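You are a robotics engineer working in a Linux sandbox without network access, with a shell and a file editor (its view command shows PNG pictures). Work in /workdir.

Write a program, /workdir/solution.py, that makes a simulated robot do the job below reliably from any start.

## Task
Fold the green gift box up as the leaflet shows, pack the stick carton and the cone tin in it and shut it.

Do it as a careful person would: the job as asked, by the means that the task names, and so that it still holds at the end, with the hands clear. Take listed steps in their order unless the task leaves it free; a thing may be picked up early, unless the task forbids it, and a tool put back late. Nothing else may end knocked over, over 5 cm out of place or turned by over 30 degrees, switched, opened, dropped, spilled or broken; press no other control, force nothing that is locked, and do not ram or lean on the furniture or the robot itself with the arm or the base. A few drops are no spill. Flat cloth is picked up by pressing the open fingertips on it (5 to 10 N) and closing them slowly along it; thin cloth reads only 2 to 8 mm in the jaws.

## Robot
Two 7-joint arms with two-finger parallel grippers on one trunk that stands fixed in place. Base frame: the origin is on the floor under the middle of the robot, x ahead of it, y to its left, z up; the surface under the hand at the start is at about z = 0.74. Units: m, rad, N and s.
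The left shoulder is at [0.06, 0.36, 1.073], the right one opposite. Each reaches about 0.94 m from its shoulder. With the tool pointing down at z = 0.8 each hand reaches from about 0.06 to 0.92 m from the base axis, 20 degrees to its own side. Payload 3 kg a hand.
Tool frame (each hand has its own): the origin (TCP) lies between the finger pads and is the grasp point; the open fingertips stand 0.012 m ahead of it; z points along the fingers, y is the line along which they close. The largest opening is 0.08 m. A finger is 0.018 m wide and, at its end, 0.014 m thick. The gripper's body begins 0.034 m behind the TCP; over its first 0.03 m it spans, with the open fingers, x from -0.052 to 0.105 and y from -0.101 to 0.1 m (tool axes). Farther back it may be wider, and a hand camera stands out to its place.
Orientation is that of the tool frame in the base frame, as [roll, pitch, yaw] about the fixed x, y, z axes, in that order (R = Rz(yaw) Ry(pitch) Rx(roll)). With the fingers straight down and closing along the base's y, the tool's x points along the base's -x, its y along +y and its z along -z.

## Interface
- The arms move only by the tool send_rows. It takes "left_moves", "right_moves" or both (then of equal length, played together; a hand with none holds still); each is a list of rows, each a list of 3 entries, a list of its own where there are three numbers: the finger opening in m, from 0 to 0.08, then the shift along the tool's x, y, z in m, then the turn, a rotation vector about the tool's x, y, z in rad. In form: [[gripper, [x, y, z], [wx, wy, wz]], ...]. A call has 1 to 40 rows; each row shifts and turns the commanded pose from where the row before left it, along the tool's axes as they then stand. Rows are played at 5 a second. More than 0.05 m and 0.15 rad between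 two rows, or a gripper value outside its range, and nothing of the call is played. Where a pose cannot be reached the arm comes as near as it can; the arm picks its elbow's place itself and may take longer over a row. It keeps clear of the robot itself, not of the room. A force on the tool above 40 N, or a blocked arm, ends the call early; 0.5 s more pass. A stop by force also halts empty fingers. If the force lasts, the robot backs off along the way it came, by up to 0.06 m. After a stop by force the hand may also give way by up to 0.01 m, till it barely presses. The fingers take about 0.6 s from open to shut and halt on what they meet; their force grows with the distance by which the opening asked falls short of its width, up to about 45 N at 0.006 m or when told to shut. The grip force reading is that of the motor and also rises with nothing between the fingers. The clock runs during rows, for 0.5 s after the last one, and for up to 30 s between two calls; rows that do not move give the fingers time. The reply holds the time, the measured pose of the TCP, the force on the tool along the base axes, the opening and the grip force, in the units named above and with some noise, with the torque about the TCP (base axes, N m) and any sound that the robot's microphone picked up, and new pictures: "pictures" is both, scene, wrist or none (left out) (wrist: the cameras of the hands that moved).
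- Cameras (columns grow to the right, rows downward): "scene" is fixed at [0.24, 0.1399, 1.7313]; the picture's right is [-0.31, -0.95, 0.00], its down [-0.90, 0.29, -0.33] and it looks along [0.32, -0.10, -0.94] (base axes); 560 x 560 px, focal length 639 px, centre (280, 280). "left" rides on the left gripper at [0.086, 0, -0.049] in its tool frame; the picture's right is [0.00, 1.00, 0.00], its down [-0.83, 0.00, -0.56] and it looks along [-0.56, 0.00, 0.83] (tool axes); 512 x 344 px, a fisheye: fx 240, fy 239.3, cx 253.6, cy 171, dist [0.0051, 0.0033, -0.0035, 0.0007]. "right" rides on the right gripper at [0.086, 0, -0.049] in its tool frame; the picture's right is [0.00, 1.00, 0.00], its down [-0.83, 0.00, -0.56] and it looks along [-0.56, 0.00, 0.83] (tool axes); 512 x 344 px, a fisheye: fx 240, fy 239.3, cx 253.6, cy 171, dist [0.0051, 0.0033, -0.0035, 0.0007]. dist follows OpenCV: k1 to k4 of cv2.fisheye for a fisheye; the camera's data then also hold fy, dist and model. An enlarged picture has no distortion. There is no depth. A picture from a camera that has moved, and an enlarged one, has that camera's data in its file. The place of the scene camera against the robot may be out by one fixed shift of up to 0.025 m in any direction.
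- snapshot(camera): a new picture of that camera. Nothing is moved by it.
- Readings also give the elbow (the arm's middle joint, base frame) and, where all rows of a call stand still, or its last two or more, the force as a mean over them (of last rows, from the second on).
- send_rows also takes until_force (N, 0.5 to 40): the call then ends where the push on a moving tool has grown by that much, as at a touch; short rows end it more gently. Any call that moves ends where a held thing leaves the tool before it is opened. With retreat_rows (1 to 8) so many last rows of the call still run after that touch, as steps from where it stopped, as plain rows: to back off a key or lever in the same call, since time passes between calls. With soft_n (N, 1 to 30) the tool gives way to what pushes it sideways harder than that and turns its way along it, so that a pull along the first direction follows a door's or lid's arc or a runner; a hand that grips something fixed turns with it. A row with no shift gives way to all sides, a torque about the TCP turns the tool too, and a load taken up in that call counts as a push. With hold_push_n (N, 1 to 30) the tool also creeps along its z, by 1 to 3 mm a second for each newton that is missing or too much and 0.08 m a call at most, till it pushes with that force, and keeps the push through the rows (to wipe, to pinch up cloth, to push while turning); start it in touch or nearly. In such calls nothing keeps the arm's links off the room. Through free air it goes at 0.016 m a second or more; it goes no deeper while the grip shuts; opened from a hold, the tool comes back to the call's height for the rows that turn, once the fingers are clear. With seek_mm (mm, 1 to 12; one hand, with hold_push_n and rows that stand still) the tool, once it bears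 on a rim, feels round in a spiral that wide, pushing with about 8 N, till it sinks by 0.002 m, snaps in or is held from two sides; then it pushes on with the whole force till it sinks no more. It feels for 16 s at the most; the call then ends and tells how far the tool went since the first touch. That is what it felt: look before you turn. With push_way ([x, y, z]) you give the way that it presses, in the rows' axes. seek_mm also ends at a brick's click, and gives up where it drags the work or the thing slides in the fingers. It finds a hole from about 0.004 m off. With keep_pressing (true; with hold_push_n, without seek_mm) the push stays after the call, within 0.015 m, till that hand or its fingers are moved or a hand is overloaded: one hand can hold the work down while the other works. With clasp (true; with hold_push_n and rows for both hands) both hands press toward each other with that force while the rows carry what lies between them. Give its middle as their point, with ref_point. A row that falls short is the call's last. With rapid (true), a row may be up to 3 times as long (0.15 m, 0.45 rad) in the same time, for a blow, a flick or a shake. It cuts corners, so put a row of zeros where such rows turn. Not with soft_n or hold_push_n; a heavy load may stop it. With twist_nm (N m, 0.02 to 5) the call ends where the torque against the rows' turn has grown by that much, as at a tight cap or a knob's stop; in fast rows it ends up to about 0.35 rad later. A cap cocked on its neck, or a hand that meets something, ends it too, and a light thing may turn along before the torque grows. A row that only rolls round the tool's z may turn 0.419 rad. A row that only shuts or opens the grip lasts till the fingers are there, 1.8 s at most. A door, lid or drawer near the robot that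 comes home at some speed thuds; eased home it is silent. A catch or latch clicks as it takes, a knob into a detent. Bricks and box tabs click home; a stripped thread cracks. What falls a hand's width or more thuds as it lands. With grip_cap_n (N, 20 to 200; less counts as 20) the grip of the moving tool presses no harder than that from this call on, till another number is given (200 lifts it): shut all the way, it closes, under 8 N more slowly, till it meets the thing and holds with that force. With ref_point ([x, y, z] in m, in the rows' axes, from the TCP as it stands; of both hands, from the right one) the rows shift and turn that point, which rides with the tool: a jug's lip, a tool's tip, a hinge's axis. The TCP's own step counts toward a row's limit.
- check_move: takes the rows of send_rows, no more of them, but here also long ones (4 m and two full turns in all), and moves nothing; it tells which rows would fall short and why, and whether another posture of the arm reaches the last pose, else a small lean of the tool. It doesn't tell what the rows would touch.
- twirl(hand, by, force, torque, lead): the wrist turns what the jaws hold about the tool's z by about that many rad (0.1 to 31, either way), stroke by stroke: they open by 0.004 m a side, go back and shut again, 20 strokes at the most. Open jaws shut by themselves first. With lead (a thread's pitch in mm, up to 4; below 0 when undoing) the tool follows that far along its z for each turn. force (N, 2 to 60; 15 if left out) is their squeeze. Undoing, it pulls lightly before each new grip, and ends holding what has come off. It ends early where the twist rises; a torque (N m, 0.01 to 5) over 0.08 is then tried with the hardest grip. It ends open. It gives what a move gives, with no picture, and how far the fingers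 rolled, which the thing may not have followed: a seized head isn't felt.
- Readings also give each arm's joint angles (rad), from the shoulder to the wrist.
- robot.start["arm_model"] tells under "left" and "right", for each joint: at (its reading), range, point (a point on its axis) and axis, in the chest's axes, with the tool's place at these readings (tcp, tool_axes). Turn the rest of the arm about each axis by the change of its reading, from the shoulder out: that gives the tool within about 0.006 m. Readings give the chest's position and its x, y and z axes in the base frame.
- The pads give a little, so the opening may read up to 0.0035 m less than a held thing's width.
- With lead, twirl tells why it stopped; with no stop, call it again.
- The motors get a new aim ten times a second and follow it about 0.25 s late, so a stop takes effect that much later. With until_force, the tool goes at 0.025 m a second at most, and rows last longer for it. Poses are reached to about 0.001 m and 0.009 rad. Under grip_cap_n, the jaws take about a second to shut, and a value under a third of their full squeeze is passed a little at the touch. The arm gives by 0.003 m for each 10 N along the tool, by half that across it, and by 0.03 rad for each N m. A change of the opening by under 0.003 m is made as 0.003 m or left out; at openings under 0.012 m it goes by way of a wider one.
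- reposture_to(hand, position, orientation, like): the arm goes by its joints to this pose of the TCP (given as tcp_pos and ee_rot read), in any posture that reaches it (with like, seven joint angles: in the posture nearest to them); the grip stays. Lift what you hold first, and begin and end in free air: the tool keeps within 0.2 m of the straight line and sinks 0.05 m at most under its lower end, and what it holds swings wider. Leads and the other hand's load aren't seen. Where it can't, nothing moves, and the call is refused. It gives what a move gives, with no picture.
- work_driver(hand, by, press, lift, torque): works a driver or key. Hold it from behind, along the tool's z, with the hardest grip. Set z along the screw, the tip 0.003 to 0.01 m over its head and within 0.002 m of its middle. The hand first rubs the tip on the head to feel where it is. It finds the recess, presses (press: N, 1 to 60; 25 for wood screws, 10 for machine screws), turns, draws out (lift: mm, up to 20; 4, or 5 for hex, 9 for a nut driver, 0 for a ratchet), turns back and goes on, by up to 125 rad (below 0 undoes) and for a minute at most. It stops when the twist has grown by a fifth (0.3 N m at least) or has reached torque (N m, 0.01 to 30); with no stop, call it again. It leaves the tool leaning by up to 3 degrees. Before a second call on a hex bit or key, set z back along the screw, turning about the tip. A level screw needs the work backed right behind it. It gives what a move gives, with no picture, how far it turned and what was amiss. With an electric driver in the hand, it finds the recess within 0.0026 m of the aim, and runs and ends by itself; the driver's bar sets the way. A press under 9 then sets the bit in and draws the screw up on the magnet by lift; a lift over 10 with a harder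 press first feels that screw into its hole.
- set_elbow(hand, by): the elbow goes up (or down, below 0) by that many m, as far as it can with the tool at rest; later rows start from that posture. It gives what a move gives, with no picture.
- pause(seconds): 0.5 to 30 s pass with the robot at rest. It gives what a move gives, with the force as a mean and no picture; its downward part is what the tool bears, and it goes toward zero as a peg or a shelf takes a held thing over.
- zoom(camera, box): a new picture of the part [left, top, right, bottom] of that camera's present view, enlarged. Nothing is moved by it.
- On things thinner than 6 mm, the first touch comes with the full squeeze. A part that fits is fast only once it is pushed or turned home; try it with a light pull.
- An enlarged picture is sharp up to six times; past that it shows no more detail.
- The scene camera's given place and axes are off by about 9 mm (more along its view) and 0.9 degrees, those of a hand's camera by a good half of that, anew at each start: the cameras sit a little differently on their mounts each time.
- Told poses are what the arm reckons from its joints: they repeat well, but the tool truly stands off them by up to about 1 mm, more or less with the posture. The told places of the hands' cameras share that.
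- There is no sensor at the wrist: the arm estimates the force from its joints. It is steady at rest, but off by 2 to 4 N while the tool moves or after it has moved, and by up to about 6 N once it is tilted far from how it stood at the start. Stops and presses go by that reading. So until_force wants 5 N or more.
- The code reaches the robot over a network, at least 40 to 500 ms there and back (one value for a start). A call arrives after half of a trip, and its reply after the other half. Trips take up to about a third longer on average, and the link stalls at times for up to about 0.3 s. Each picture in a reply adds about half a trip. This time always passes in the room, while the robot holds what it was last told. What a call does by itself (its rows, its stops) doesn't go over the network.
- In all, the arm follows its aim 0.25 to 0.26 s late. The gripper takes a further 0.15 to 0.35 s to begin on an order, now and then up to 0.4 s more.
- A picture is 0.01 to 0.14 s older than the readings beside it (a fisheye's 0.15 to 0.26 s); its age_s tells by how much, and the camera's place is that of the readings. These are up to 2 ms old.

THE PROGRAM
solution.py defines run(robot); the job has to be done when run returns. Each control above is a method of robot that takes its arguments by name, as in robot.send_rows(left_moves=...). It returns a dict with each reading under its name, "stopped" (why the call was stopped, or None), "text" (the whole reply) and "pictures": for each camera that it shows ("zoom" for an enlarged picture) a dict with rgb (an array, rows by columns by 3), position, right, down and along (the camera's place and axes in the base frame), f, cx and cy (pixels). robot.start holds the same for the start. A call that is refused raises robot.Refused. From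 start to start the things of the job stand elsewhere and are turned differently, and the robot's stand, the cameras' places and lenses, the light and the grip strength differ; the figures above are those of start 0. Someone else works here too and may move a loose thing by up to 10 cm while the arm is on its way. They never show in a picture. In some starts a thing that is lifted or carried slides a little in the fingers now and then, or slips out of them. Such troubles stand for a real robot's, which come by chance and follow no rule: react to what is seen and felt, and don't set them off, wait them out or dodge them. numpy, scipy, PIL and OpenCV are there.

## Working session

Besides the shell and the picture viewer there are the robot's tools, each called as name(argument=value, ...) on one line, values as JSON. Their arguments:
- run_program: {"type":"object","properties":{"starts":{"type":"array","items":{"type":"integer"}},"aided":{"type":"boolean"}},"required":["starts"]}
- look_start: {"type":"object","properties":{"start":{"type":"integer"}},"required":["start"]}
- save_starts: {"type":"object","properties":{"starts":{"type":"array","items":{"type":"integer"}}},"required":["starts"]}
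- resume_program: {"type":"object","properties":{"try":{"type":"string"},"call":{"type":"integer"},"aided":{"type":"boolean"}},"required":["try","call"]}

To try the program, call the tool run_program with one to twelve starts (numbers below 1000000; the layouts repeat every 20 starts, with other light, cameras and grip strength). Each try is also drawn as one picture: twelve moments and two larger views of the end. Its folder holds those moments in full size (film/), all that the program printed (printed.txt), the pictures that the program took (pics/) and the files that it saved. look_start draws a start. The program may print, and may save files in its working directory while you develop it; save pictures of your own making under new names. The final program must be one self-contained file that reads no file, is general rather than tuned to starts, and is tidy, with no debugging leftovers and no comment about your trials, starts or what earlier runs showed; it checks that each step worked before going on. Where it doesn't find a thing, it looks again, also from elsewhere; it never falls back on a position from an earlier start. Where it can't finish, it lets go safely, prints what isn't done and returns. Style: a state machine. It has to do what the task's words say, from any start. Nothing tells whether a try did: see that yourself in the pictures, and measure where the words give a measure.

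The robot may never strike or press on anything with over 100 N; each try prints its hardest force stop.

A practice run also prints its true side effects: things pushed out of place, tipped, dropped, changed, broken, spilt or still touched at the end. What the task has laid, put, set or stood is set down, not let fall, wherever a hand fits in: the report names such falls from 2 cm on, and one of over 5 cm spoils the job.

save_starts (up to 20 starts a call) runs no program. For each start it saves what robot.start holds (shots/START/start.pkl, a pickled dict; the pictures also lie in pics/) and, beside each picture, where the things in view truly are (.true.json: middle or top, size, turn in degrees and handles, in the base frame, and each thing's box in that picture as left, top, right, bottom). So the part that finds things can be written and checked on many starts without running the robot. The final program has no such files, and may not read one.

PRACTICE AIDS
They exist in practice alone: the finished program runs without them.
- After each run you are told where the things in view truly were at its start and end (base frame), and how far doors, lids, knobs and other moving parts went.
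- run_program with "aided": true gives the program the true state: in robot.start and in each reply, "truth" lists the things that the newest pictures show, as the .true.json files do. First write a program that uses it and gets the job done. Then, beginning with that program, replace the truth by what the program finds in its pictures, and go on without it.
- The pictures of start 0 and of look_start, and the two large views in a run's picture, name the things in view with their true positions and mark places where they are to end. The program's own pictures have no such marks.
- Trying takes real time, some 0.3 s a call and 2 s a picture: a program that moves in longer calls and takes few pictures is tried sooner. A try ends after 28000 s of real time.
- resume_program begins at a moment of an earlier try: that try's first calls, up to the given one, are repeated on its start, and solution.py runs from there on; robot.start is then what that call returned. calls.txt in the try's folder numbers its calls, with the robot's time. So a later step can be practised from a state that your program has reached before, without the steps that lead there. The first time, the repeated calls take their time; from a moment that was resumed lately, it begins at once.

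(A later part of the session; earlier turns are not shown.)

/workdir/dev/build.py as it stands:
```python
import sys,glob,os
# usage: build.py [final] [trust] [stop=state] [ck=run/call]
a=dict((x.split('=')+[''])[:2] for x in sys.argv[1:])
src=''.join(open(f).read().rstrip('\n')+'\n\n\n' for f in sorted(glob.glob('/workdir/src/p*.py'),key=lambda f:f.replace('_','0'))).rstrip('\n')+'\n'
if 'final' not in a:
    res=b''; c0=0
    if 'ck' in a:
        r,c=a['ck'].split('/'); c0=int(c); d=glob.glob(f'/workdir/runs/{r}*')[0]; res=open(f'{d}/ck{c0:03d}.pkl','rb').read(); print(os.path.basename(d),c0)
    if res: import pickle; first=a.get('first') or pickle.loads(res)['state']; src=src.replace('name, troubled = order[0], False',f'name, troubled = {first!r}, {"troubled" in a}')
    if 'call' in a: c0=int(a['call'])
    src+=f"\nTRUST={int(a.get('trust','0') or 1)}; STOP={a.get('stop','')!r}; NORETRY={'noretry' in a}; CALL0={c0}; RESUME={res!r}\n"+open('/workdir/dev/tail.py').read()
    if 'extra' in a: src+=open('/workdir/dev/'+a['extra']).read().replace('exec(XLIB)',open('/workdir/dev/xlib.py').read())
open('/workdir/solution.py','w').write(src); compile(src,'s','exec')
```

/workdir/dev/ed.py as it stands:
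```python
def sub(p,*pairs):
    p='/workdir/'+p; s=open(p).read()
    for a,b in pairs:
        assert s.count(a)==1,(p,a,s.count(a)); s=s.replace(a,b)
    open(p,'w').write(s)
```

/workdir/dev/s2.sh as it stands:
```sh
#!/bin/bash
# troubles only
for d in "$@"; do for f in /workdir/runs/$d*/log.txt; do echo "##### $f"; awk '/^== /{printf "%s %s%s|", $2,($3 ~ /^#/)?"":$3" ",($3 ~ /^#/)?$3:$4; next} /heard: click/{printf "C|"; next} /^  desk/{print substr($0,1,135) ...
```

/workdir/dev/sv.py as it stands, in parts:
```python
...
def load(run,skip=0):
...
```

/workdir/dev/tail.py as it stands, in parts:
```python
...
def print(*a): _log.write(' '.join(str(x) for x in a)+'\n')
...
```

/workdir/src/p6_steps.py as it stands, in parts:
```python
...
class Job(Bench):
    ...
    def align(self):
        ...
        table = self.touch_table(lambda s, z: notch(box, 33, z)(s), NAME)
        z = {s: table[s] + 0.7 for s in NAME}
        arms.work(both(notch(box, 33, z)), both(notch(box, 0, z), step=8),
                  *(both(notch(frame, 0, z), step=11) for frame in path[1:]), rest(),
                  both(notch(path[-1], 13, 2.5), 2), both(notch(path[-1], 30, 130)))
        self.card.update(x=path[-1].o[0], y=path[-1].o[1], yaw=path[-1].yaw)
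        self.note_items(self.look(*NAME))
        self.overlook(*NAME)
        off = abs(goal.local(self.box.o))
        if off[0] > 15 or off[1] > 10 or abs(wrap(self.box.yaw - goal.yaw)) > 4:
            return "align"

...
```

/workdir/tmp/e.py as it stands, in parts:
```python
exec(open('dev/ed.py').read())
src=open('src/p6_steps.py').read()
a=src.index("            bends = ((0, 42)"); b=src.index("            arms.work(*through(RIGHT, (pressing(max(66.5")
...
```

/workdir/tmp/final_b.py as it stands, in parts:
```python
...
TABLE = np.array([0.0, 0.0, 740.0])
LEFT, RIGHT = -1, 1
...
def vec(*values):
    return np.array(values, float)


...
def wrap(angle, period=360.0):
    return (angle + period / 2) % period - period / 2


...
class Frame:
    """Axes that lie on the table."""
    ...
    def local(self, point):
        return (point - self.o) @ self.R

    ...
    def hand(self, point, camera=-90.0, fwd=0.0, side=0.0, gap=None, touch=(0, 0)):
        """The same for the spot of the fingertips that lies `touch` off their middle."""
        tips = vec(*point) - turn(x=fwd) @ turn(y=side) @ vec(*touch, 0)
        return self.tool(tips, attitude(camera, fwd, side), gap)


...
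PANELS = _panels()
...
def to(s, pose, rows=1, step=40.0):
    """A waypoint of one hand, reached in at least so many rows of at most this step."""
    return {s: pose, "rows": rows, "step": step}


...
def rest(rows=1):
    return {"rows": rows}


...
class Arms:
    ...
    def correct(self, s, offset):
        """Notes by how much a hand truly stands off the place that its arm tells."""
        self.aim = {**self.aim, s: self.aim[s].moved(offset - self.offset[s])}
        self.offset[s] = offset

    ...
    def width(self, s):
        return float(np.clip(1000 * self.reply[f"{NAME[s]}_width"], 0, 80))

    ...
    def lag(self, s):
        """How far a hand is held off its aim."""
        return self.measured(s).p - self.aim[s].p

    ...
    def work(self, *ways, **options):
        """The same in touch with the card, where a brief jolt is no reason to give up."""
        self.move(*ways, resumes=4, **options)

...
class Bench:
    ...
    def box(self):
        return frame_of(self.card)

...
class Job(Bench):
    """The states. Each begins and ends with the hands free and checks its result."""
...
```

```bash
cd /workdir; W=230 bash dev/s2.sh 125 | sed -e 's/ l\[.*//' | cut -c1-300; cut -c1-250 runs/125_start213/log.txt | tail -32
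```

```text
##### /workdir/runs/125_start200/log.txt
survey #0|align #12|  desk [ 297.  -633.   786.   -85.5] card [414.6 -52.1 -82.5] {'stick carton': (array([611., 272.]), 75), 'cone tin': (array([ 666., -2
crease #31|front wall #48|back wall #68|right ears #89|left ears #110|left side #128|
  NOTE #141 330s stopped in row 10 (left hand):  at 40 N
  NOTE #144 337s stopped in row 2 (left hand):  at 40 N
C|right side #152|
  NOTE #166 390s stopped in row 3 (right hand):  at 40 N
C|tin #174|
  at pack_tin:1667 > move:775
  #183 true {} {}
tin: an item slipped from the fingers
inspection #190|tin #198|carton #213|inspection #224| cone tin [ 43.  -19.5] -45 true| stick carton [-1.  21.8] 12 tru|right wing #228|left wing #241|tuck flap #254|lid #267|
END
##### /workdir/runs/125_start201/log.txt
survey #0|align #12|  desk [ 348.  -636.   828.    28.5] card [ 553.7 -129.    34.8] {'stick carton': (array([480., 324.]), 52), 'cone tin': (array([ 447.,
align #33|
  NOTE #39 80s stopped in row 7 (left hand):  at 40 N
crease #45|front wall #62|back wall #82|right ears #102|left ears #122|left side #140|
  at side:1655
  #176 true {} {}
left side: the left side did not lock
left side #181|C|right side #211|C|tin #232|carton #243|inspection #254| cone tin [ 42. -23.] -46 true N| stick carton [-0.9 18.7] 13 tru|right wing #258|left wing #271|tuck flap #285|lid #298|
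END
##### /workdir/runs/125_start204/log.txt
survey #0|align #12|  desk [ 246.  -687.   739.6  -78. ] card [448.1 -43.8 -94.5] {'stick carton': (array([465., 298.]), -73), 'cone tin': (array([ 532., -
crease #32|front wall #50|back wall #70|right ears #89|left ears #109|left side #127|C|right side #148|C|tin #169|carton #181|inspection #193| cone tin [ 45.5 -19.2] 44 true | stick carton [ 2.3 22.2] 10 tru|right wing #197|left w
END
##### /workdir/runs/125_start205/log.txt
survey #0|align #12|  desk [ 396.  -585.   852.9   81. ] card [ 585.2   51.1 -142.4] {'stick carton': (array([650., 310.]), -50), 'cone tin': (array([ 580.
align #33|align #42|align #52|crease #61|front wall #78|back wall #98|right ears #118|left ears #138|left side #156|C|right side #176|C|tin #197|carton #208|inspection #219| cone tin [ 44.7 -18.9] -46 true| stick carton [ 2.2 23.1
END
##### /workdir/runs/125_start207/log.txt
survey #0|align #12|  desk [ 396.  -684.   868.3  -28.5] card [ 547.1 -104.9  -77.3] {'stick carton': (array([550., 315.]), 63), 'cone tin': (array([ 496.,
  at align:1369 > clear_room:1357 > park:1271 > set_down:1245 > move:775
  #31 true {} {}
align: an item slipped from the fingers
align #37|crease #61|front wall #78|back wall #98|right ears #117|left ears #137|left side #155|C|right side #177|C|tin #199|
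  at pack_tin:1667 > move:775
  #208 true {} {}
tin: an item slipped from the fingers
inspection #215|tin #223|carton #238|inspection #249| cone tin [ 43.1 -21.1] -47 true| stick carton [ 3.5 17.8] 11 tru|right wing #253|left wing #266|tuck flap #279|lid #292|
END
##### /workdir/runs/125_start210/log.txt
survey #0|align #12|  desk [ 294. -738.  780. -150.] card [ 525.2  -96.7 -134.8] {'stick carton': (array([599., 263.]), 63), 'cone tin': (array([ 613., -50
crease #33|front wall #51|back wall #71|right ears #90|left ears #111|left side #129|C|right side #152|C|tin #174|carton #185|inspection #196| cone tin [ 43.4 -19.6] -45 true| stick carton [-2.7 21.2] 12 tru|right wing #200|left w
END
##### /workdir/runs/125_start211/log.txt
survey #0|align #12|  desk [ 348.  -534.   826.4   24. ] card [477.3  71.1 -64.1] {'stick carton': (array([466., 429.]), -42), 'cone tin': (array([ 542., -
crease #44|front wall #61|back wall #81|right ears #100|left ears #120|left side #138|
  at side:1655
  #170 true {} {}
left side: the left side did not lock
left side #175|C|right side #193|C|tin #219|carton #230|inspection #241| cone tin [ 42.  -20.4] 88 true | stick carton [ 1.7 20.6] 8 true|right wing #245|left wing #258|tuck flap #272|lid #285|
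END
##### /workdir/runs/125_start212/log.txt
survey #0|align #12|  desk [ 348.  -534.   825.8  111. ] card [ 530.4   49.6 -117.2] {'stick carton': (array([633., 422.]), -65), 'cone tin': (array([ 503.
crease #31|front wall #48|back wall #68|right ears #87|left ears #107|left side #125|C|right side #146|C|tin #167|
  at pack_tin:1664 > pick:1230
  #175 true {} {}
tin: the fingers missed the cone tin
inspection #181|tin #189|carton #204|inspection #215| cone tin [ 41.2 -20.6] -47 true| stick carton [ 3.2 20.8] 9 true|right wing #219|left wing #232|tuck flap #246|lid #259|
END
##### /workdir/runs/125_start213/log.txt
survey #0|align #12|  desk [ 345. -684.  843.  -84.] card [ 491.6 -100.7  145.6] {'stick carton': (array([446., 283.]), 26), 'cone tin': (array([ 637., -34
align #33|align #45|align #55|align #65|align #75|align #85|align #95|align #105|
Not done: align, crease, front wall, back wall, right ears, left ears, left side, right side, tin, carton, inspection, right wing, left wing, tuck flap, lid
END
##### /workdir/runs/125_start214/log.txt
survey #0|align #12|  desk [ 297.  -684.   770.6  -64.5] card [440.9 -44.5 -77.5] {'stick carton': (array([499., 285.]), 75), 'cone tin': (array([ 465., -4
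crease #31|front wall #48|back wall #68|right ears #89|left ears #109|left side #127|C|right side #149|C|tin #170|carton #181|inspection #192| cone tin [ 43.4 -20.6] -46 true| stick carton [ 1.1 20.2] 11 tru|right wing #196|left w
END
== survey #0 0s
== align #12 18s
  desk [ 345. -684.  843.  -84.] card [ 491.6 -100.7  145.6] {'stick carton': (array([446., 283.]), 26), 'cone tin': (array([ 637., -345.]), 18)} [ 2.9  0.9 -5.2 -0.7 -0.3  0.5 -0.4 -1.2 -0.1] [ 1.6 -1.6 -4.3  0.2  0.1 -0.6  0.4  1.2 -0. ]
  look #25 43s ag 0.89 at [ 491.8 -101.4  145.6] cpu 0.2 
  look #31 58s ag 0.94 at [510.2  98.1 189.4] cpu 0.3 
== align #33 65s
  look #36 68s ag 0.89 at [510.   97.1 189.6] cpu 0.3 
  look #42 84s ag 0.95 at [418.8 -25.2 266.5] cpu 0.2 
== align #45 93s
  look #48 96s ag 0.95 at [419.1 -24.2 266.4] cpu 0.3 
  look #53 105s ag 0.97 at [419.  -26.6 266.5] cpu 0.3 
== align #55 110s
  look #58 113s ag 0.95 at [419.  -26.5 266.4] cpu 0.3 
  look #63 122s ag 0.97 at [419.2 -26.2 266.5] cpu 0.3 
== align #65 127s
  look #68 130s ag 0.94 at [419.5 -26.5 266.4] cpu 0.3 
  look #73 139s ag 0.97 at [419.  -26.6 266.5] cpu 0.2 
== align #75 144s
  look #78 147s ag 0.95 at [418.6 -26.6 266.5] cpu 0.3 
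  look #83 156s ag 0.97 at [419.7 -27.  266.6] cpu 0.3 
== align #85 160s
  look #88 164s ag 0.93 at [419.8 -26.6 266.6] cpu 0.3 
  look #93 173s ag 0.97 at [419.5 -27.1 266.6] cpu 0.2 
== align #95 177s
  look #98 180s ag 0.94 at [419.9 -27.4 266.6] cpu 0.2 
  look #103 189s ag 0.97 at [419.3 -27.1 266.6] cpu 0.4 
== align #105 195s
  look #108 198s ag 0.95 at [419.5 -27.2 266.6] cpu 0.2 
  look #113 207s ag 0.97 at [419.7 -27.1 266.6] cpu 0.3 
Not done: align, crease, front wall, back wall, right ears, left ears, left side, right side, tin, carton, inspection, right wing, left wing, tuck flap, lid
END
```

View /workdir/runs/125_start213/film.png

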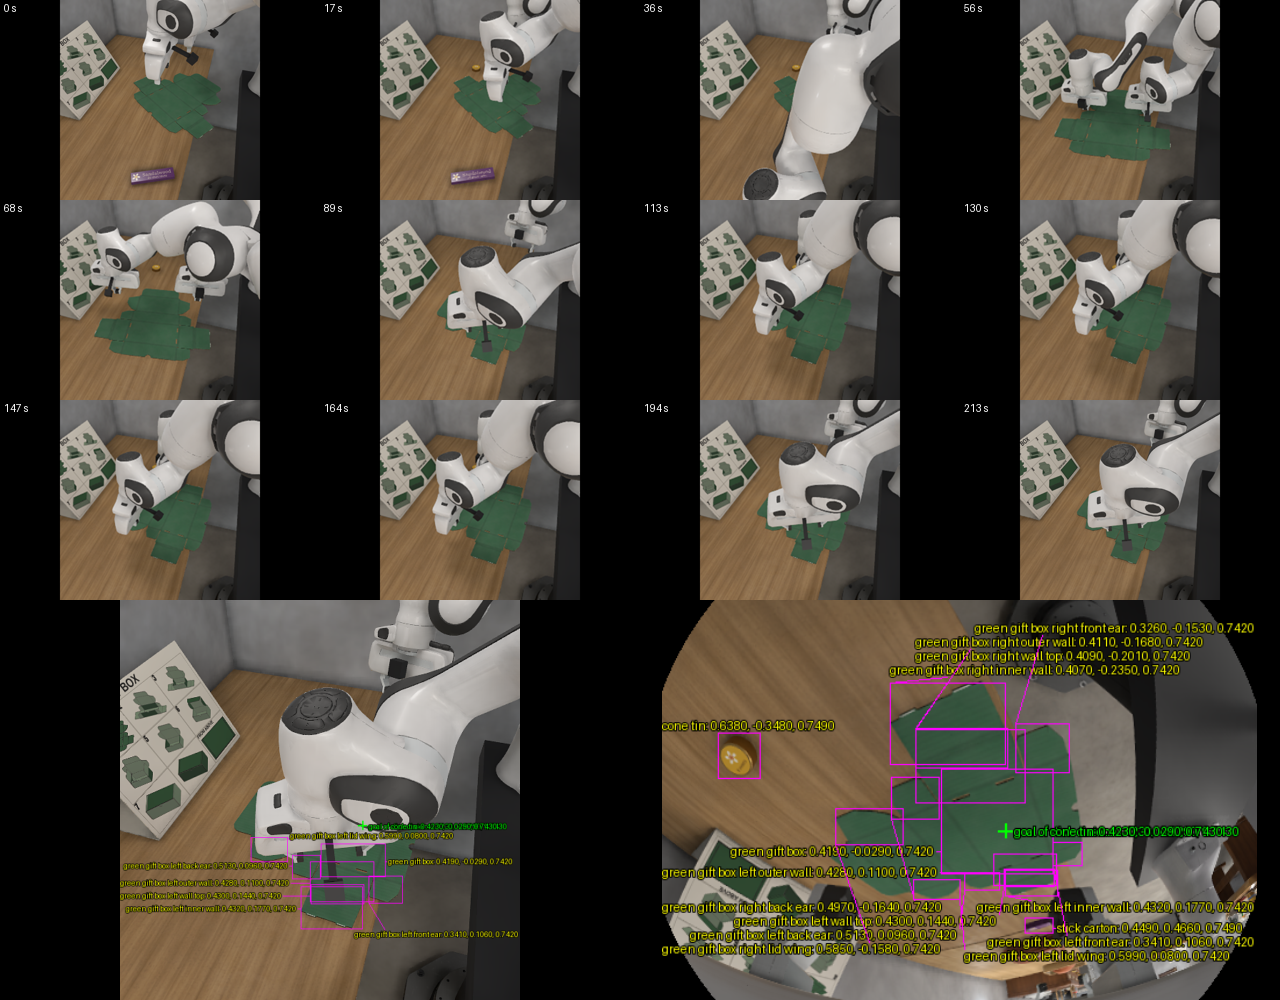

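```bash
cd /workdir; awk -F'[# ]' '$2>=36 && $2<=64' runs/125_start213/moves.txt | sed -e 's/ j\[[^]]*\]//g' -e 's/ w[0-9.]*//g' | cut -c1-150; grep "look" runs/125_start205/log.txt | head -9 | cut -c1-70; python3 - <<'E'
exec(open('/workdir/dev/clr2.py').read())
P=PANELS
for c in [(127,114.5),(127,132.5)]:
    print(c,[round(cv2.pointPolygonTest(P[k].corners.astype(np.float32),c,True),1) for k in('right back ear','right wing')])
E
```

```text
#37 71s align:1388 l [703.  -4.  24.] e[0.3 0.2 0.1] F[0. 0. 0.] r [360. -62.  24.] e[ 0.6 -0.1  0.3] F[0. 0. 2.]
#38 73s touch_table:1089 l [703.  -4.   9.] e[-0.3  0.2  3.1] F[-3.  1.  8.] r [360. -62.   9.] e[0.6 0.3 3.6] F[-2. -1. 10.]
#40 84s align:1391 l [556. 128. 142.] e[-0.1  0.9 -0.2] F[-1.  1. -1.] r [ 556. -214.  142.] e[0.3 0.  0.4] F[-1.  1. -0.]
#43 89s overlook:1053 l [424. 227. 222.] e[ 0.4  0.8 -0.3] F[ 0. -1.  1.] r [ 393. -277.  222.] e[-0.1  0.5  0.2] F[ 1.  1. -1.]
#46 96s align:1382 l [561. 140. 102.] e[-0.1 -0.2  0.3] F[-0.  0. -1.] r [ 540. -207.  102.] e[0.4 0.2 0.8] F[0. 0. 2.]
#49 98s align:1388 l [562. 141.  24.] e[0.2 0.4 0.1] F[-1. -0.  0.] r [ 540. -206.   24.] e[ 0.5 -0.3  0. ] F[1. 0. 1.]
#50 101s touch_table:1089 l [562. 141.   9.] e[-0.   0.2  3.2] F[-3.  1.  8.] r [ 540. -206.    9.] e[ 0.3 -0.4  3.6] F[-1. -1. 10.]
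#51 105s align:1391 l [556. 128. 142.] e[-0.4 -0.2 -0.4] F[ 0.  1. -0.] r [ 556. -214.  142.] e[-0.   0.  -0.2] F[ 2. -1.  0.]
#54 109s overlook:1053 l [425. 226. 222.] e[ 0.6 -0.5  0.2] F[ 1. -0. -1.] r [ 393. -278.  222.] e[-0.  -0.   0.6] F[-1. -0.  1.]
#56 113s align:1382 l [561. 139. 102.] e[-0.3 -0.3  0.9] F[-1. -0.  1.] r [ 540. -208.  102.] e[ 0.1 -0.3  0.2] F[0. 0. 2.]
#59 116s align:1388 l [561. 139.  24.] e[ 0.2  0.7 -0.2] F[-1.  1.  0.] r [ 540. -208.   24.] e[ 0.6 -0.5  0.2] F[-0. -0.  1.]
#60 118s touch_table:1089 l [561. 139.   9.] e[ 0.4 -0.   3.2] F[-3.  1.  8.] r [ 540. -208.    9.] e[-0.   0.2  3.5] F[-1. -1.  9.]
#61 122s align:1391 l [556. 128. 142.] e[ 0.3 -0.3 -0.3] F[-1.  0. -0.] r [ 556. -214.  142.] e[-0.2  0.   0.1] F[1. 1. 1.]
#64 126s overlook:1053 l [425. 226. 222.] e[ 0.6 -0.4  0.5] F[ 2. -2. -1.] r [ 394. -278.  222.] e[0.2 1.1 0.4] F[2. 1. 0.]
  look #25 46s ag 0.96 at [ 585.7   50.8 -142.5] cpu 0.3 
  look #31 60s ag 0.94 at [474.1 -37.6 -92.4] cpu 0.3 
  look #36 70s ag 0.96 at [473.9 -37.  -92.5] cpu 0.6 
  look #41 79s ag 0.95 at [471.7 -44.1 -93.1] cpu 0.4 
  look #45 86s ag 0.96 at [471.7 -43.6 -93.1] cpu 0.3 
  look #50 95s ag 0.96 at [471.9 -44.7 -93.1] cpu 0.3 
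  look #55 103s ag 0.96 at [471.6 -44.9 -93.1] cpu 0.3 
  look #60 113s ag 0.98 at [471.7 -45.2 -93.2] cpu 0.3 
  look #63 117s ag 0.96 at [470.2 -45.2 -93.1] cpu 0.3 
(127, 114.5) [-0.9, -15.1]
(127, 132.5) [-18.8, -0.9]
```

```bash
cd /workdir; python3 - <<'E'
exec(open('dev/ed.py').read())
sub('src/p6_steps.py',('''        off = abs(goal.local(self.box.o))
        if off[0] > 15 or off[1] > 10 or abs(wrap(self.box.yaw - goal.yaw)) > 4:
''','''        off = abs(vec(*goal.local(self.box.o)[:2], wrap(self.box.yaw - goal.yaw)))
        if (off > vec(15, 10, 4) * (0.85 + 0.15 * self.tries["align"])).any():  # the notches have some play
'''))
E
f(){ awk -F'[# ]' -v a=$2 -v b=$3 '$2>=a && $2<=b' runs/125_start$1/moves.txt | sed -e 's/ r \[.*//' -e 's/ j\[[^]]*\]//g' -e 's/  */ /g' | cut -c1-110; }; f 201 150 170; echo; f 211 148 163; echo; f 204 137 143;echo; f 200 138 146; grep -h "look #1[4-8]" runs/125_start201/log.txt runs/125_start211/log.txt | cut -c1-110
```

```text
#150 358s fold_side:1591 l [471. 217. 96.] e[ 0.1 0.1 -0.1] F[-0. 1. -0.] w64.0
#151 363s fold_side:1593 l [471. 164. 36.] e[-0.4 -0.3 -0.3] F[ 0. -1. 0.] w64.5
#152 366s lock_side:1622 l [471. 163. 36.] e[ 0.1 -0.1 1.4] F[-1. 1. 4.] w14.7
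#153 371s squeeze:1613 l [471. 163. 40.] e[-0.5 1.3 -0.6] F[-0. 3. 0.] w9.0
#154 374s press:1616 l [471. 164. 26.] e[ 1.3 -0.8 5.8] F[-0. 1. 17.] w14.0
#155 377s press_pinched:1619 l [471. 164. 24.] e[ 1.4 -0.3 7.8] F[-2. 2. 22.] w12.7
#156 380s press_pinched:1619 l [471. 164. 24.] e[ 1.5 -0.3 7.9] F[-4. 1. 21.] w13.0
#157 384s squeeze:1613 l [471. 163. 40.] e[ 0.2 1.1 -0.9] F[ 1. 4. -0.] w9.0
#158 387s press:1616 l [471. 164. 26.] e[ 1. -0.7 5.8] F[-0. -0. 16.] w14.3
#159 390s press_pinched:1619 l [471. 164. 24.] e[ 1.2 -0.3 7.8] F[-3. 4. 25.] w13.0
#160 393s press_pinched:1619 l [471. 164. 24.] e[ 1.4 -0.5 7.8] F[-4. 5. 24.] w13.2
#161 396s squeeze:1613 l [471. 163. 40.] e[ 0.2 1.7 -0.7] F[-2. 3. 2.] w9.0
#162 399s press:1616 l [471. 164. 26.] e[ 1.3 -0.2 5.7] F[-2. 1. 16.] w14.0
#163 403s press_pinched:1619 l [471. 164. 24.] e[1.4 0.1 7.7] F[-4. 4. 24.] w13.0
#164 406s press_pinched:1619 l [471. 164. 24.] e[1.5 0. 7.7] F[-4. 2. 18.] w13.2
#165 409s squeeze:1613 l [471. 163. 40.] e[ 0.4 1. -1.1] F[1. 3. 0.] w9.0
#166 412s press:1616 l [471. 164. 26.] e[ 1.2 -0.1 6. ] F[-3. 4. 16.] w13.8
#167 416s press_pinched:1619 l [471. 164. 24.] e[1.3 0.3 7.8] F[-5. 3. 22.] w12.3
#168 419s press_pinched:1619 l [471. 164. 24.] e[1.5 0. 7.8] F[-4. 3. 22.] w13.2
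#169 421s lock_side:1636 l [471. 164. 142.] e[-0.2 -0.3 -0.7] F[ 0. -0. -2.] w50.3
#170 424s overlook:1053 l [469. 313. 222.] e[-0. 0.5 -0.8] F[-1. 0. -1.] w80.0

#148 367s fold_side:1591 l [473. 218. 96.] e[-0.7 0.7 0.4] F[ 0. -1. -1.] w63.4
#149 372s fold_side:1593 l [473. 164. 36.] e[-1.4 -0.3 0.7] F[ 1. -2. 2.] w63.9
#150 375s lock_side:1622 l [473. 163. 36.] e[-0.5 -0.9 1.7] F[ 0. -4. 0.] w18.7
#151 379s squeeze:1613 l [473. 163. 40.] e[-0.7 0.3 1.4] F[-1. 1. 1.] w14.3
#152 382s squeeze:1613 l [473. 163. 40.] e[-0.6 1.5 1. ] F[-0. 4. 1.] w10.8
#153 386s press:1616 l [473. 164. 26.] e[ 0.2 -1.2 5.4] F[ 0. -0. 12.] w14.9
#154 389s press_pinched:1619 l [473. 164. 24.] e[0.3 0.1 7.6] F[-3. 4. 18.] w12.2
#155 392s press_pinched:1619 l [473. 164. 24.] e[ 0.4 -0.3 7.6] F[-3. 3. 18.] w13.0
#156 395s squeeze:1613 l [473. 163. 40.] e[-1.2 1.4 -0.1] F[ 2. 3. -1.] w9.2
#157 399s press:1616 l [473. 164. 26.] e[ 0.4 -1. 5.6] F[ 0. -2. 14.] w14.9
#158 402s press_pinched:1619 l [473. 164. 24.] e[ 0.6 -0.7 7.5] F[-2. 2. 20.] w14.3
#159 406s press_pinched:1619 l [473. 164. 24.] e[ 0.7 -0.5 7.5] F[-4. 2. 21.] w13.7
#160 409s squeeze:1613 l [473. 163. 40.] e[-0.5 1.6 0.1] F[-2. 2. -0.] w9.2
#161 412s press:1616 l [473. 164. 26.] e[ 0.3 -0.8 5.6] F[-2. -0. 14.] w14.9
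#162 416s press_pinched:1619 l [473. 164. 24.] e[0.6 0.1 7.6] F[-3. 2. 19.] w12.6
#163 419s press_pinched:1619 l [473. 164. 24.] e[ 0.8 -0.1 7.6] F[-4. 2. 19.] w13.3

#137 313s fold_side:1591 l [471. 215. 96.] e[ 1. -0.5 0.4] F[ 2. -1. -2.] w63.7
#138 317s fold_side:1593 l [472. 162. 36.] e[ 0.2 -0.5 -0.1] F[ 1. -2. 0.] w64.0
#139 320s lock_side:1622 l [472. 161. 36.] e[0.5 0.8 2. ] F[-1. 3. 3.] w9.0
#140 323s press:1616 l [472. 162. 26.] e[ 1.3 -1. 4.1] F[-1. -0. 10.] w13.1
#141 325s lock_side:1634 l [472. 162. 22.] e[ 1.3 -1.4 7.8] F[-3. -1. 19.] w13.1
#142 327s lock_side:1636 l [472. 162. 142.] e[ 0.9 -0.2 -1.2] F[ 2. -1. -3.] w49.9
#143 329s overlook:1053 l [468. 310. 222.] e[ 1. 0.2 -0.1] F[ 0. -0. -4.] w80.0

#138 320s fold_side:1591 l [472. 217. 96.] e[ 0.1 0.2 -0.1] F[-0. -0. 2.] w63.4
#139 324s fold_side:1593 l [472. 164. 36.] e[ 0. -0.2 0.5] F[-0. -1. 2.] w63.7
#140 327s lock_side:1622 l [472. 163. 36.] e[0.2 1.6 1.8] F[-0. 7. 7.] w9.1
#142 332s press:1616 l [472. 164. 26.] e[ 0.3 -0.2 5.9] F[-5. 4. 17.] w13.0
#143 336s press_pinched:1619 l [472. 164. 24.] e[ 1. -0.3 8. ] F[-8. 5. 21.] w13.0
#145 341s press_pinched:1619 l [472. 164. 24.] e[ 1.1 -0.6 5.6] F[-4. 1. 16.] w13.0
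#146 343s lock_side:1634 l [472. 164. 22.] e[ 1.2 -0.7 7.6] F[-3. 3. 21.] w13.0
  look #140 329s ag 0.94 at [480.4  60.2 -89.7] cpu 2.6 lfe=nan/75 lbe=nan/82
  look #142 329s ag 0.92 at [480.6  60.1 -89.7] cpu 0.3 
  look #146 341s ag 0.93 at [479.   60.3 -90. ] cpu 0.2 
  look #180 433s ag 0.96 at [478.6  58.8 -89.7] cpu 1.7 lo=nan/94
  look #183 436s ag 0.94 at [478.3  59.  -89.7] cpu 0.3 
  look #187 444s ag 0.94 at [476.2  57.6 -89.9] cpu 0.2 
  look #140 336s ag 0.91 at [482.3  60.5 -89.6] cpu 0.3 
  look #144 349s ag 0.92 at [482.3  60.4 -89.5] cpu 0.2 
  look #174 432s ag 0.95 at [480.3  59.5 -89.2] cpu 2.1 lo=nan/92
  look #177 436s ag 0.94 at [480.   59.6 -89.2] cpu 0.4 
  look #181 445s ag 0.96 at [479.1  58.5 -89.1] cpu 0.2 
```

```bash
cd /workdir; cat > dev/probe_lock.py <<'E'
def probe(robot, arms, box, tag):
    T={}
    for c in ('left','right'):
        x=robot.snapshot(camera=c)
        for t in x.get('truth') or []: T[t['name'].replace('green gift box ','')]=t
    print(tag,'clicks',arms.clicks,'w %.1f'%arms.width(LEFT),np.round(arms.lag(LEFT),1),{k.replace('left ','').replace('green gift ',''):(T[k].get('now',T[k].get('tilt')),*np.round(box.local(1000*vec(*T[k]['centre'])-TABLE)).tolist()) for k in ('green gift box','left outer wall','left wall top','left inner wall','back wall','front wall') if k in T})
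def run(robot):
    job=Job(robot); arms=job.arms; s=LEFT
    box=Frame(479,60.3,-90); arms.correct(s,vec(*OFF,0))
    def astride(x, z, gap, rows=1):
        return to(s, box.hand((s * x, -8, z), gap=gap), rows)
    print(box.local(arms.aim[s].p)); arms.aim[s]=astride(103,28,0)[s]
    probe(robot,arms,box,'start')
    for dx in DXS:
        arms.work(astride(103+dx, 24, 17), rest(2), astride(103+dx, 28, 17), rest(2), astride(103+dx, 28, 0), rest(4)); probe(robot,arms,box,f'squeeze {dx}')
        arms.work(astride(104+dx, 24, 13), rest(3), astride(104+dx, 14, 13, 6), rest(2)); probe(robot,arms,box,'press')
        if arms.clicks: break
        arms.work(astride(104+dx, 15, 0), rest(3)); probe(robot,arms,box,'pinched')
        arms.work(astride(104+dx, 15, 13), rest(3),astride(104+dx, 12, 13, 2), rest(2))
        if arms.clicks: break
    print(arms.clicks)
E
grep desk runs/125_start201/log.txt | cut -c150-; python3 dev/build.py final && cp solution.py tmp/final_b.py && cat dev/probe_lock.py >> solution.py && python3 - <<'E'
import pickle
c=pickle.load(open('/workdir/runs/125_start201/ck140.pkl','rb'))['card']
open('/workdir/solution.py','a').write(f"OFF=({c[-1,6]},{c[-1,7]}); DXS=(0,2,4,-2)\n")
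E
python3 -m py_compile solution.py && tail -1 solution.py
```

```text
} [ 0.4 -0.8  7.4 -0.6 -0.5 -0.6 -0.5  0.5 -0.2] [ 3.9  1.1  4.  -0.2 -0.1 -0.   0.5 -0.5 -0. ]
OFF=(-0.46352426766267596,0.48142055960043); DXS=(0,2,4,-2)
```

resume_program(try="runs/125_start201", call=153, aided=true)

```text
start 201: the program ran to its end; ended at 385 s after 13 calls; force stops 2, the hardest at 40 N; side effects: gift mailer flap is still touched; gift mailer left roll is still touched; picture: runs/126_start201/film.png
truly, at the start (base frame, m): green gift box middle [0.554, -0.129, 0.741], turned 35.0 degrees; stick carton middle [0.483, 0.324, 0.749], turned 51.0 degrees; green gift box inside top [0.552, -0.126, 0.743], turned 35.0 degrees; cone tin middle [0.446, -0.395, 0.749], turned 155.0 degrees; green gift box left front ear middle [0.496, -0.273, 0.741], turned to -0.0 degrees (shut 90.0, open 0.0); green gift box right lid wing middle [0.554, 0.081, 0.741], turned to 0.0 degrees (shut 90.0, open 0.0); green gift box front wall middle [0.604, -0.2, 0.741], turned to 0.0 degrees (shut 90.0, open 0.0); green gift box left outer wall middle [0.44, -0.208, 0.741], turned to -0.0 degrees (shut 90.0, open 0.0); green gift box right back ear middle [0.612, 0.015, 0.741], turned to 0.0 degrees (shut 90.0, open 0.0); green gift box left wall top middle [0.412, -0.228, 0.741], turned to 0.0 degrees (shut 90.0, open 0.0); green gift box tuck flap middle [0.409, 0.08, 0.741], turned to -0.0 degrees (shut 90.0, open 0.0); green gift box left inner wall middle [0.385, -0.247, 0.741], turned to 0.0 degrees (shut 90.0, open 0.0); green gift box lid middle [0.456, 0.013, 0.741], turned to -0.0 degrees (shut 90.0, open 0.0); green gift box back wall middle [0.504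, -0.057, 0.741], turned to -0.0 degrees (shut 90.0, open 0.0); green gift box right wall top middle [0.696, -0.031, 0.741], turned to 0.0 degrees (shut 90.0, open 0.0); green gift box right front ear middle [0.71, -0.125, 0.741], turned to -0.0 degrees (shut 90.0, open 0.0)
truly, at the end (base frame, m): green gift box middle [0.478, 0.058, 0.741], turned -90.0 degrees; stick carton middle [0.585, 0.399, 0.749], turned -90.0 degrees; green gift box inside top [0.482, 0.058, 0.743], turned -90.0 degrees; cone tin middle [0.446, -0.395, 0.749], turned 155.0 degrees; green gift box left inner wall middle [0.477, 0.16, 0.773], turned to 91.2 degrees (shut 90.0, open 0.0); green gift box left outer wall middle [0.477, 0.166, 0.772], turned to 89.8 degrees (shut 90.0, open 0.0); green gift box left front ear middle [0.445, 0.163, 0.772], turned to 89.5 degrees (shut 90.0, open 0.0); green gift box left wall top middle [0.477, 0.163, 0.803], turned to 89.2 degrees (shut 90.0, open 0.0); green gift box left back ear middle [0.51, 0.163, 0.772], turned to 89.5 degrees (shut 90.0, open 0.0); green gift box tuck flap middle [0.538, 0.058, 0.939], turned to 0.9 degrees (shut 90.0, open 0.0); green gift box left lid wing middle [0.536, 0.178, 0.858], turned to 0.0 degrees (shut 90.0, open 0.0); green gift box lid middle [0.537, 0.058, 0.857], turned to 1.3 degrees (shut 90.0, open 0.0); green gift box front wall middle [0.42, 0.057, 0.772], turned to 88.0 degrees (shut 90.0, open 0.0); green gift box right lid wing middle [0.538, -0.061, 0.858], turned to 0.1 degrees (shut 90.0, open 0.0); green gift box back wall middle [0.536, 0.058, 0.772], turned to 87.9 degrees (shut 90.0, open 0.0); green gift box right back ear middle [0.512, -0.051, 0.772], turned to 79.9 degrees (shut 90.0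, open 0.0)
truly, parts that move: green gift box left front ear turns from 90 (shut) to 0 (open) degrees: -0 at the start, -53 to 90 on the way, 89.5 at the end; green gift box right lid wing turns from 90 (shut) to 0 (open) degrees: 0 at the start, 0 to 0.1 on the way, 0.1 at the end; green gift box front wall turns from 90 (shut) to 0 (open) degrees: 0 at the start, -1.6 to 153.2 on the way, 88 at the end; green gift box left outer wall turns from 90 (shut) to 0 (open) degrees: -0 at the start, -0 to 90.4 on the way, 89.8 at the end; green gift box right back ear turns from 90 (shut) to 0 (open) degrees: 0 at the start, -20 to 80.4 on the way, 79.9 at the end; green gift box left wall top turns from 90 (shut) to 0 (open) degrees: 0 at the start, -0.6 to 99 on the way, 89.2 at the end; green gift box tuck flap turns from 90 (shut) to 0 (open) degrees: -0 at the start, -0.2 to 0.9 on the way, 0.9 at the end; green gift box left inner wall turns from 90 (shut) to 0 (open) degrees: 0 at the start, 0 to 110.7 on the way, 91.2 at the end
[-104.18142056   -8.66352427   39.1       ]
start clicks 0 w 9.0 [-0.7  1.2 -0.9] {'box': (0, 1.0, -1.0, 2.0), 'outer wall': (90.3, -107.0, -2.0, 32.0), 'wall top': (69.7, -104.0, -2.0, 64.0), 'inner wall': (110.3, -101.0, -2.0, 35.0), 'back wall': (86.9, 0.0, 57.0, 32.0), 'front wall': (86.6, 2.0, -59.0, 32.0)}
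squeeze 0 clicks 0 w 9.0 [0.4 1.4 0. ] {'box': (0, 1.0, -1.0, 1.0), 'outer wall': (90.3, -107.0, -2.0, 32.0), 'wall top': (69.4, -104.0, -2.0, 64.0), 'inner wall': (110.7, -101.0, -2.0, 35.0), 'back wall': (86.7, 0.0, 57.0, 32.0), 'front wall': (86.6, 1.0, -59.0, 32.0)}
press clicks 0 w 13.2 [ 0.8 -0.1  5.9] {'box': (0, 0.0, -1.0, 1.0), 'outer wall': (89.8, -108.0, -2.0, 32.0), 'wall top': (70.2, -105.0, -2.0, 64.0), 'inner wall': (106.4, -100.0, -2.0, 35.0), 'back wall': (87.8, 0.0, 57.0, 32.0), 'front wall': (86.6, 1.0, -59.0, 32.0)}
pinched clicks 0 w 9.2 [ 1.1 -0.2  4.7] {'box': (0, 2.0, -1.0, 1.0), 'outer wall': (90.0, -107.0, -1.0, 32.0), 'wall top': (74.0, -103.0, -1.0, 63.0), 'inner wall': (106.2, -100.0, -1.0, 34.0), 'back wall': (87.6, 1.0, 57.0, 32.0), 'front wall': (86.6, 2.0, -59.0, 32.0)}
2
```

```bash
cd /workdir && grep -n "def lock_side" -A60 src/p6_steps.py | head -120
```

```text
319:    def lock_side(self, s):
320-        """Pinches the two walls together and presses their top with the palm; tells whether the tabs clicked."""
321-        arms, box, clicks = self.arms, self.box, self.arms.clicks
322-
323-        def astride(x, z, gap, rows=1):
324-            return to(s, box.hand((s * x, -8, z), gap=gap), rows)
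325-
326-        def squeeze():
327-            wide = arms.width(s) + 8
328-            arms.work(astride(103, 24, wide), rest(2), astride(103, 28, wide), rest(2), astride(103, 28, 0), rest(4))
329-
330-        def press(depth):
331-            arms.work(astride(104, 24, 13), rest(3), astride(104, depth, 13, 6), rest(2))
332-
333-        def press_pinched(depth):
334-            arms.work(astride(104, depth, 0), rest(3), astride(104, depth, 13), rest(3),
335-                      astride(104, 12, 13, 2), rest(2))
336-
337-        arms.work(astride(100, 24, 35), rest(2), astride(101, 24, 20), rest(3), astride(103, 24, 0), rest(4))
338-        caught = arms.width(s) > 6
339-        self.expect({f"{NAME[s]} outer": 50, f"{NAME[s]} top": 45 * caught, f"{NAME[s]} inner": 55 * caught}, 6)
340-        for attempt in range(4 * caught):
341-            if attempt or arms.width(s) > 10.5:
342-                squeeze()
343-            if 6 < arms.width(s) < 12:
344-                press(14)
345-                for depth in (15, 13.5):
346-                    if arms.clicks == clicks:
347-                        press_pinched(depth)
348-            if arms.clicks > clicks:
349-                arms.work(astride(104, 10, 13, 3), rest(2))
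350-                break
351-        arms.work(astride(104, 20, 50), rest(3), astride(104, 130, 50))
352-        return arms.clicks > clicks
353-
354-    def side(self, s):
355-        """Raises a side flap, folds it in over the ears and presses it till its tabs click home."""
356-        name = NAME[s]
357-        self.make_room()
358-        self.draw_near()
359-        held = self.hold_tuck(-s)
360-        self.look(s)
361-        if self.card.get(f"{name} inner", 0) > 25 and self.card[f"{name} outer"] > 25:
362-            self.gather_side(s)
363-        else:
364-            self.fold_side(s, held)
365-        locked = self.lock_side(s)
366-        self.overlook(s)
367-        self.release_tuck(-s, held)
368-        self.overlook(-s)
369-        if not locked:
370-            raise Trouble(f"the {name} side did not lock")
371-        self.expect({f"{name} outer": 89.5, f"{name} top": 88.5, f"{name} inner": 91, f"{name} front ear": 89.5,
372-                     f"{name} back ear": 89.5, "front": 89, "back": 89.5, "lid": 0}, 1.0)
373-        self.look(*NAME)
374-
375-    def pack_tin(self):
376-        """Sets the tin down in a front corner, out of the carton's way."""
377-        arms = self.arms
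378-        corner = -self.hand_for(CARTON) if CARTON in self.items else RIGHT
379-        s = self.pick(TIN)
```

```bash
cd /workdir && python3 dev/build.py final && python3 -m py_compile solution.py && wc solution.py && awk 'length>120' solution.py | wc -l && diff -q solution.py tmp/final_b.py; grep -n "open(\|truth\|savez\|imwrite\|pickle" solution.py; python3 -m pyflakes solution.py 2>&1 | head
```

```text
 1857 11071 88310 solution.py
0
python3.13: No module named pyflakes
```

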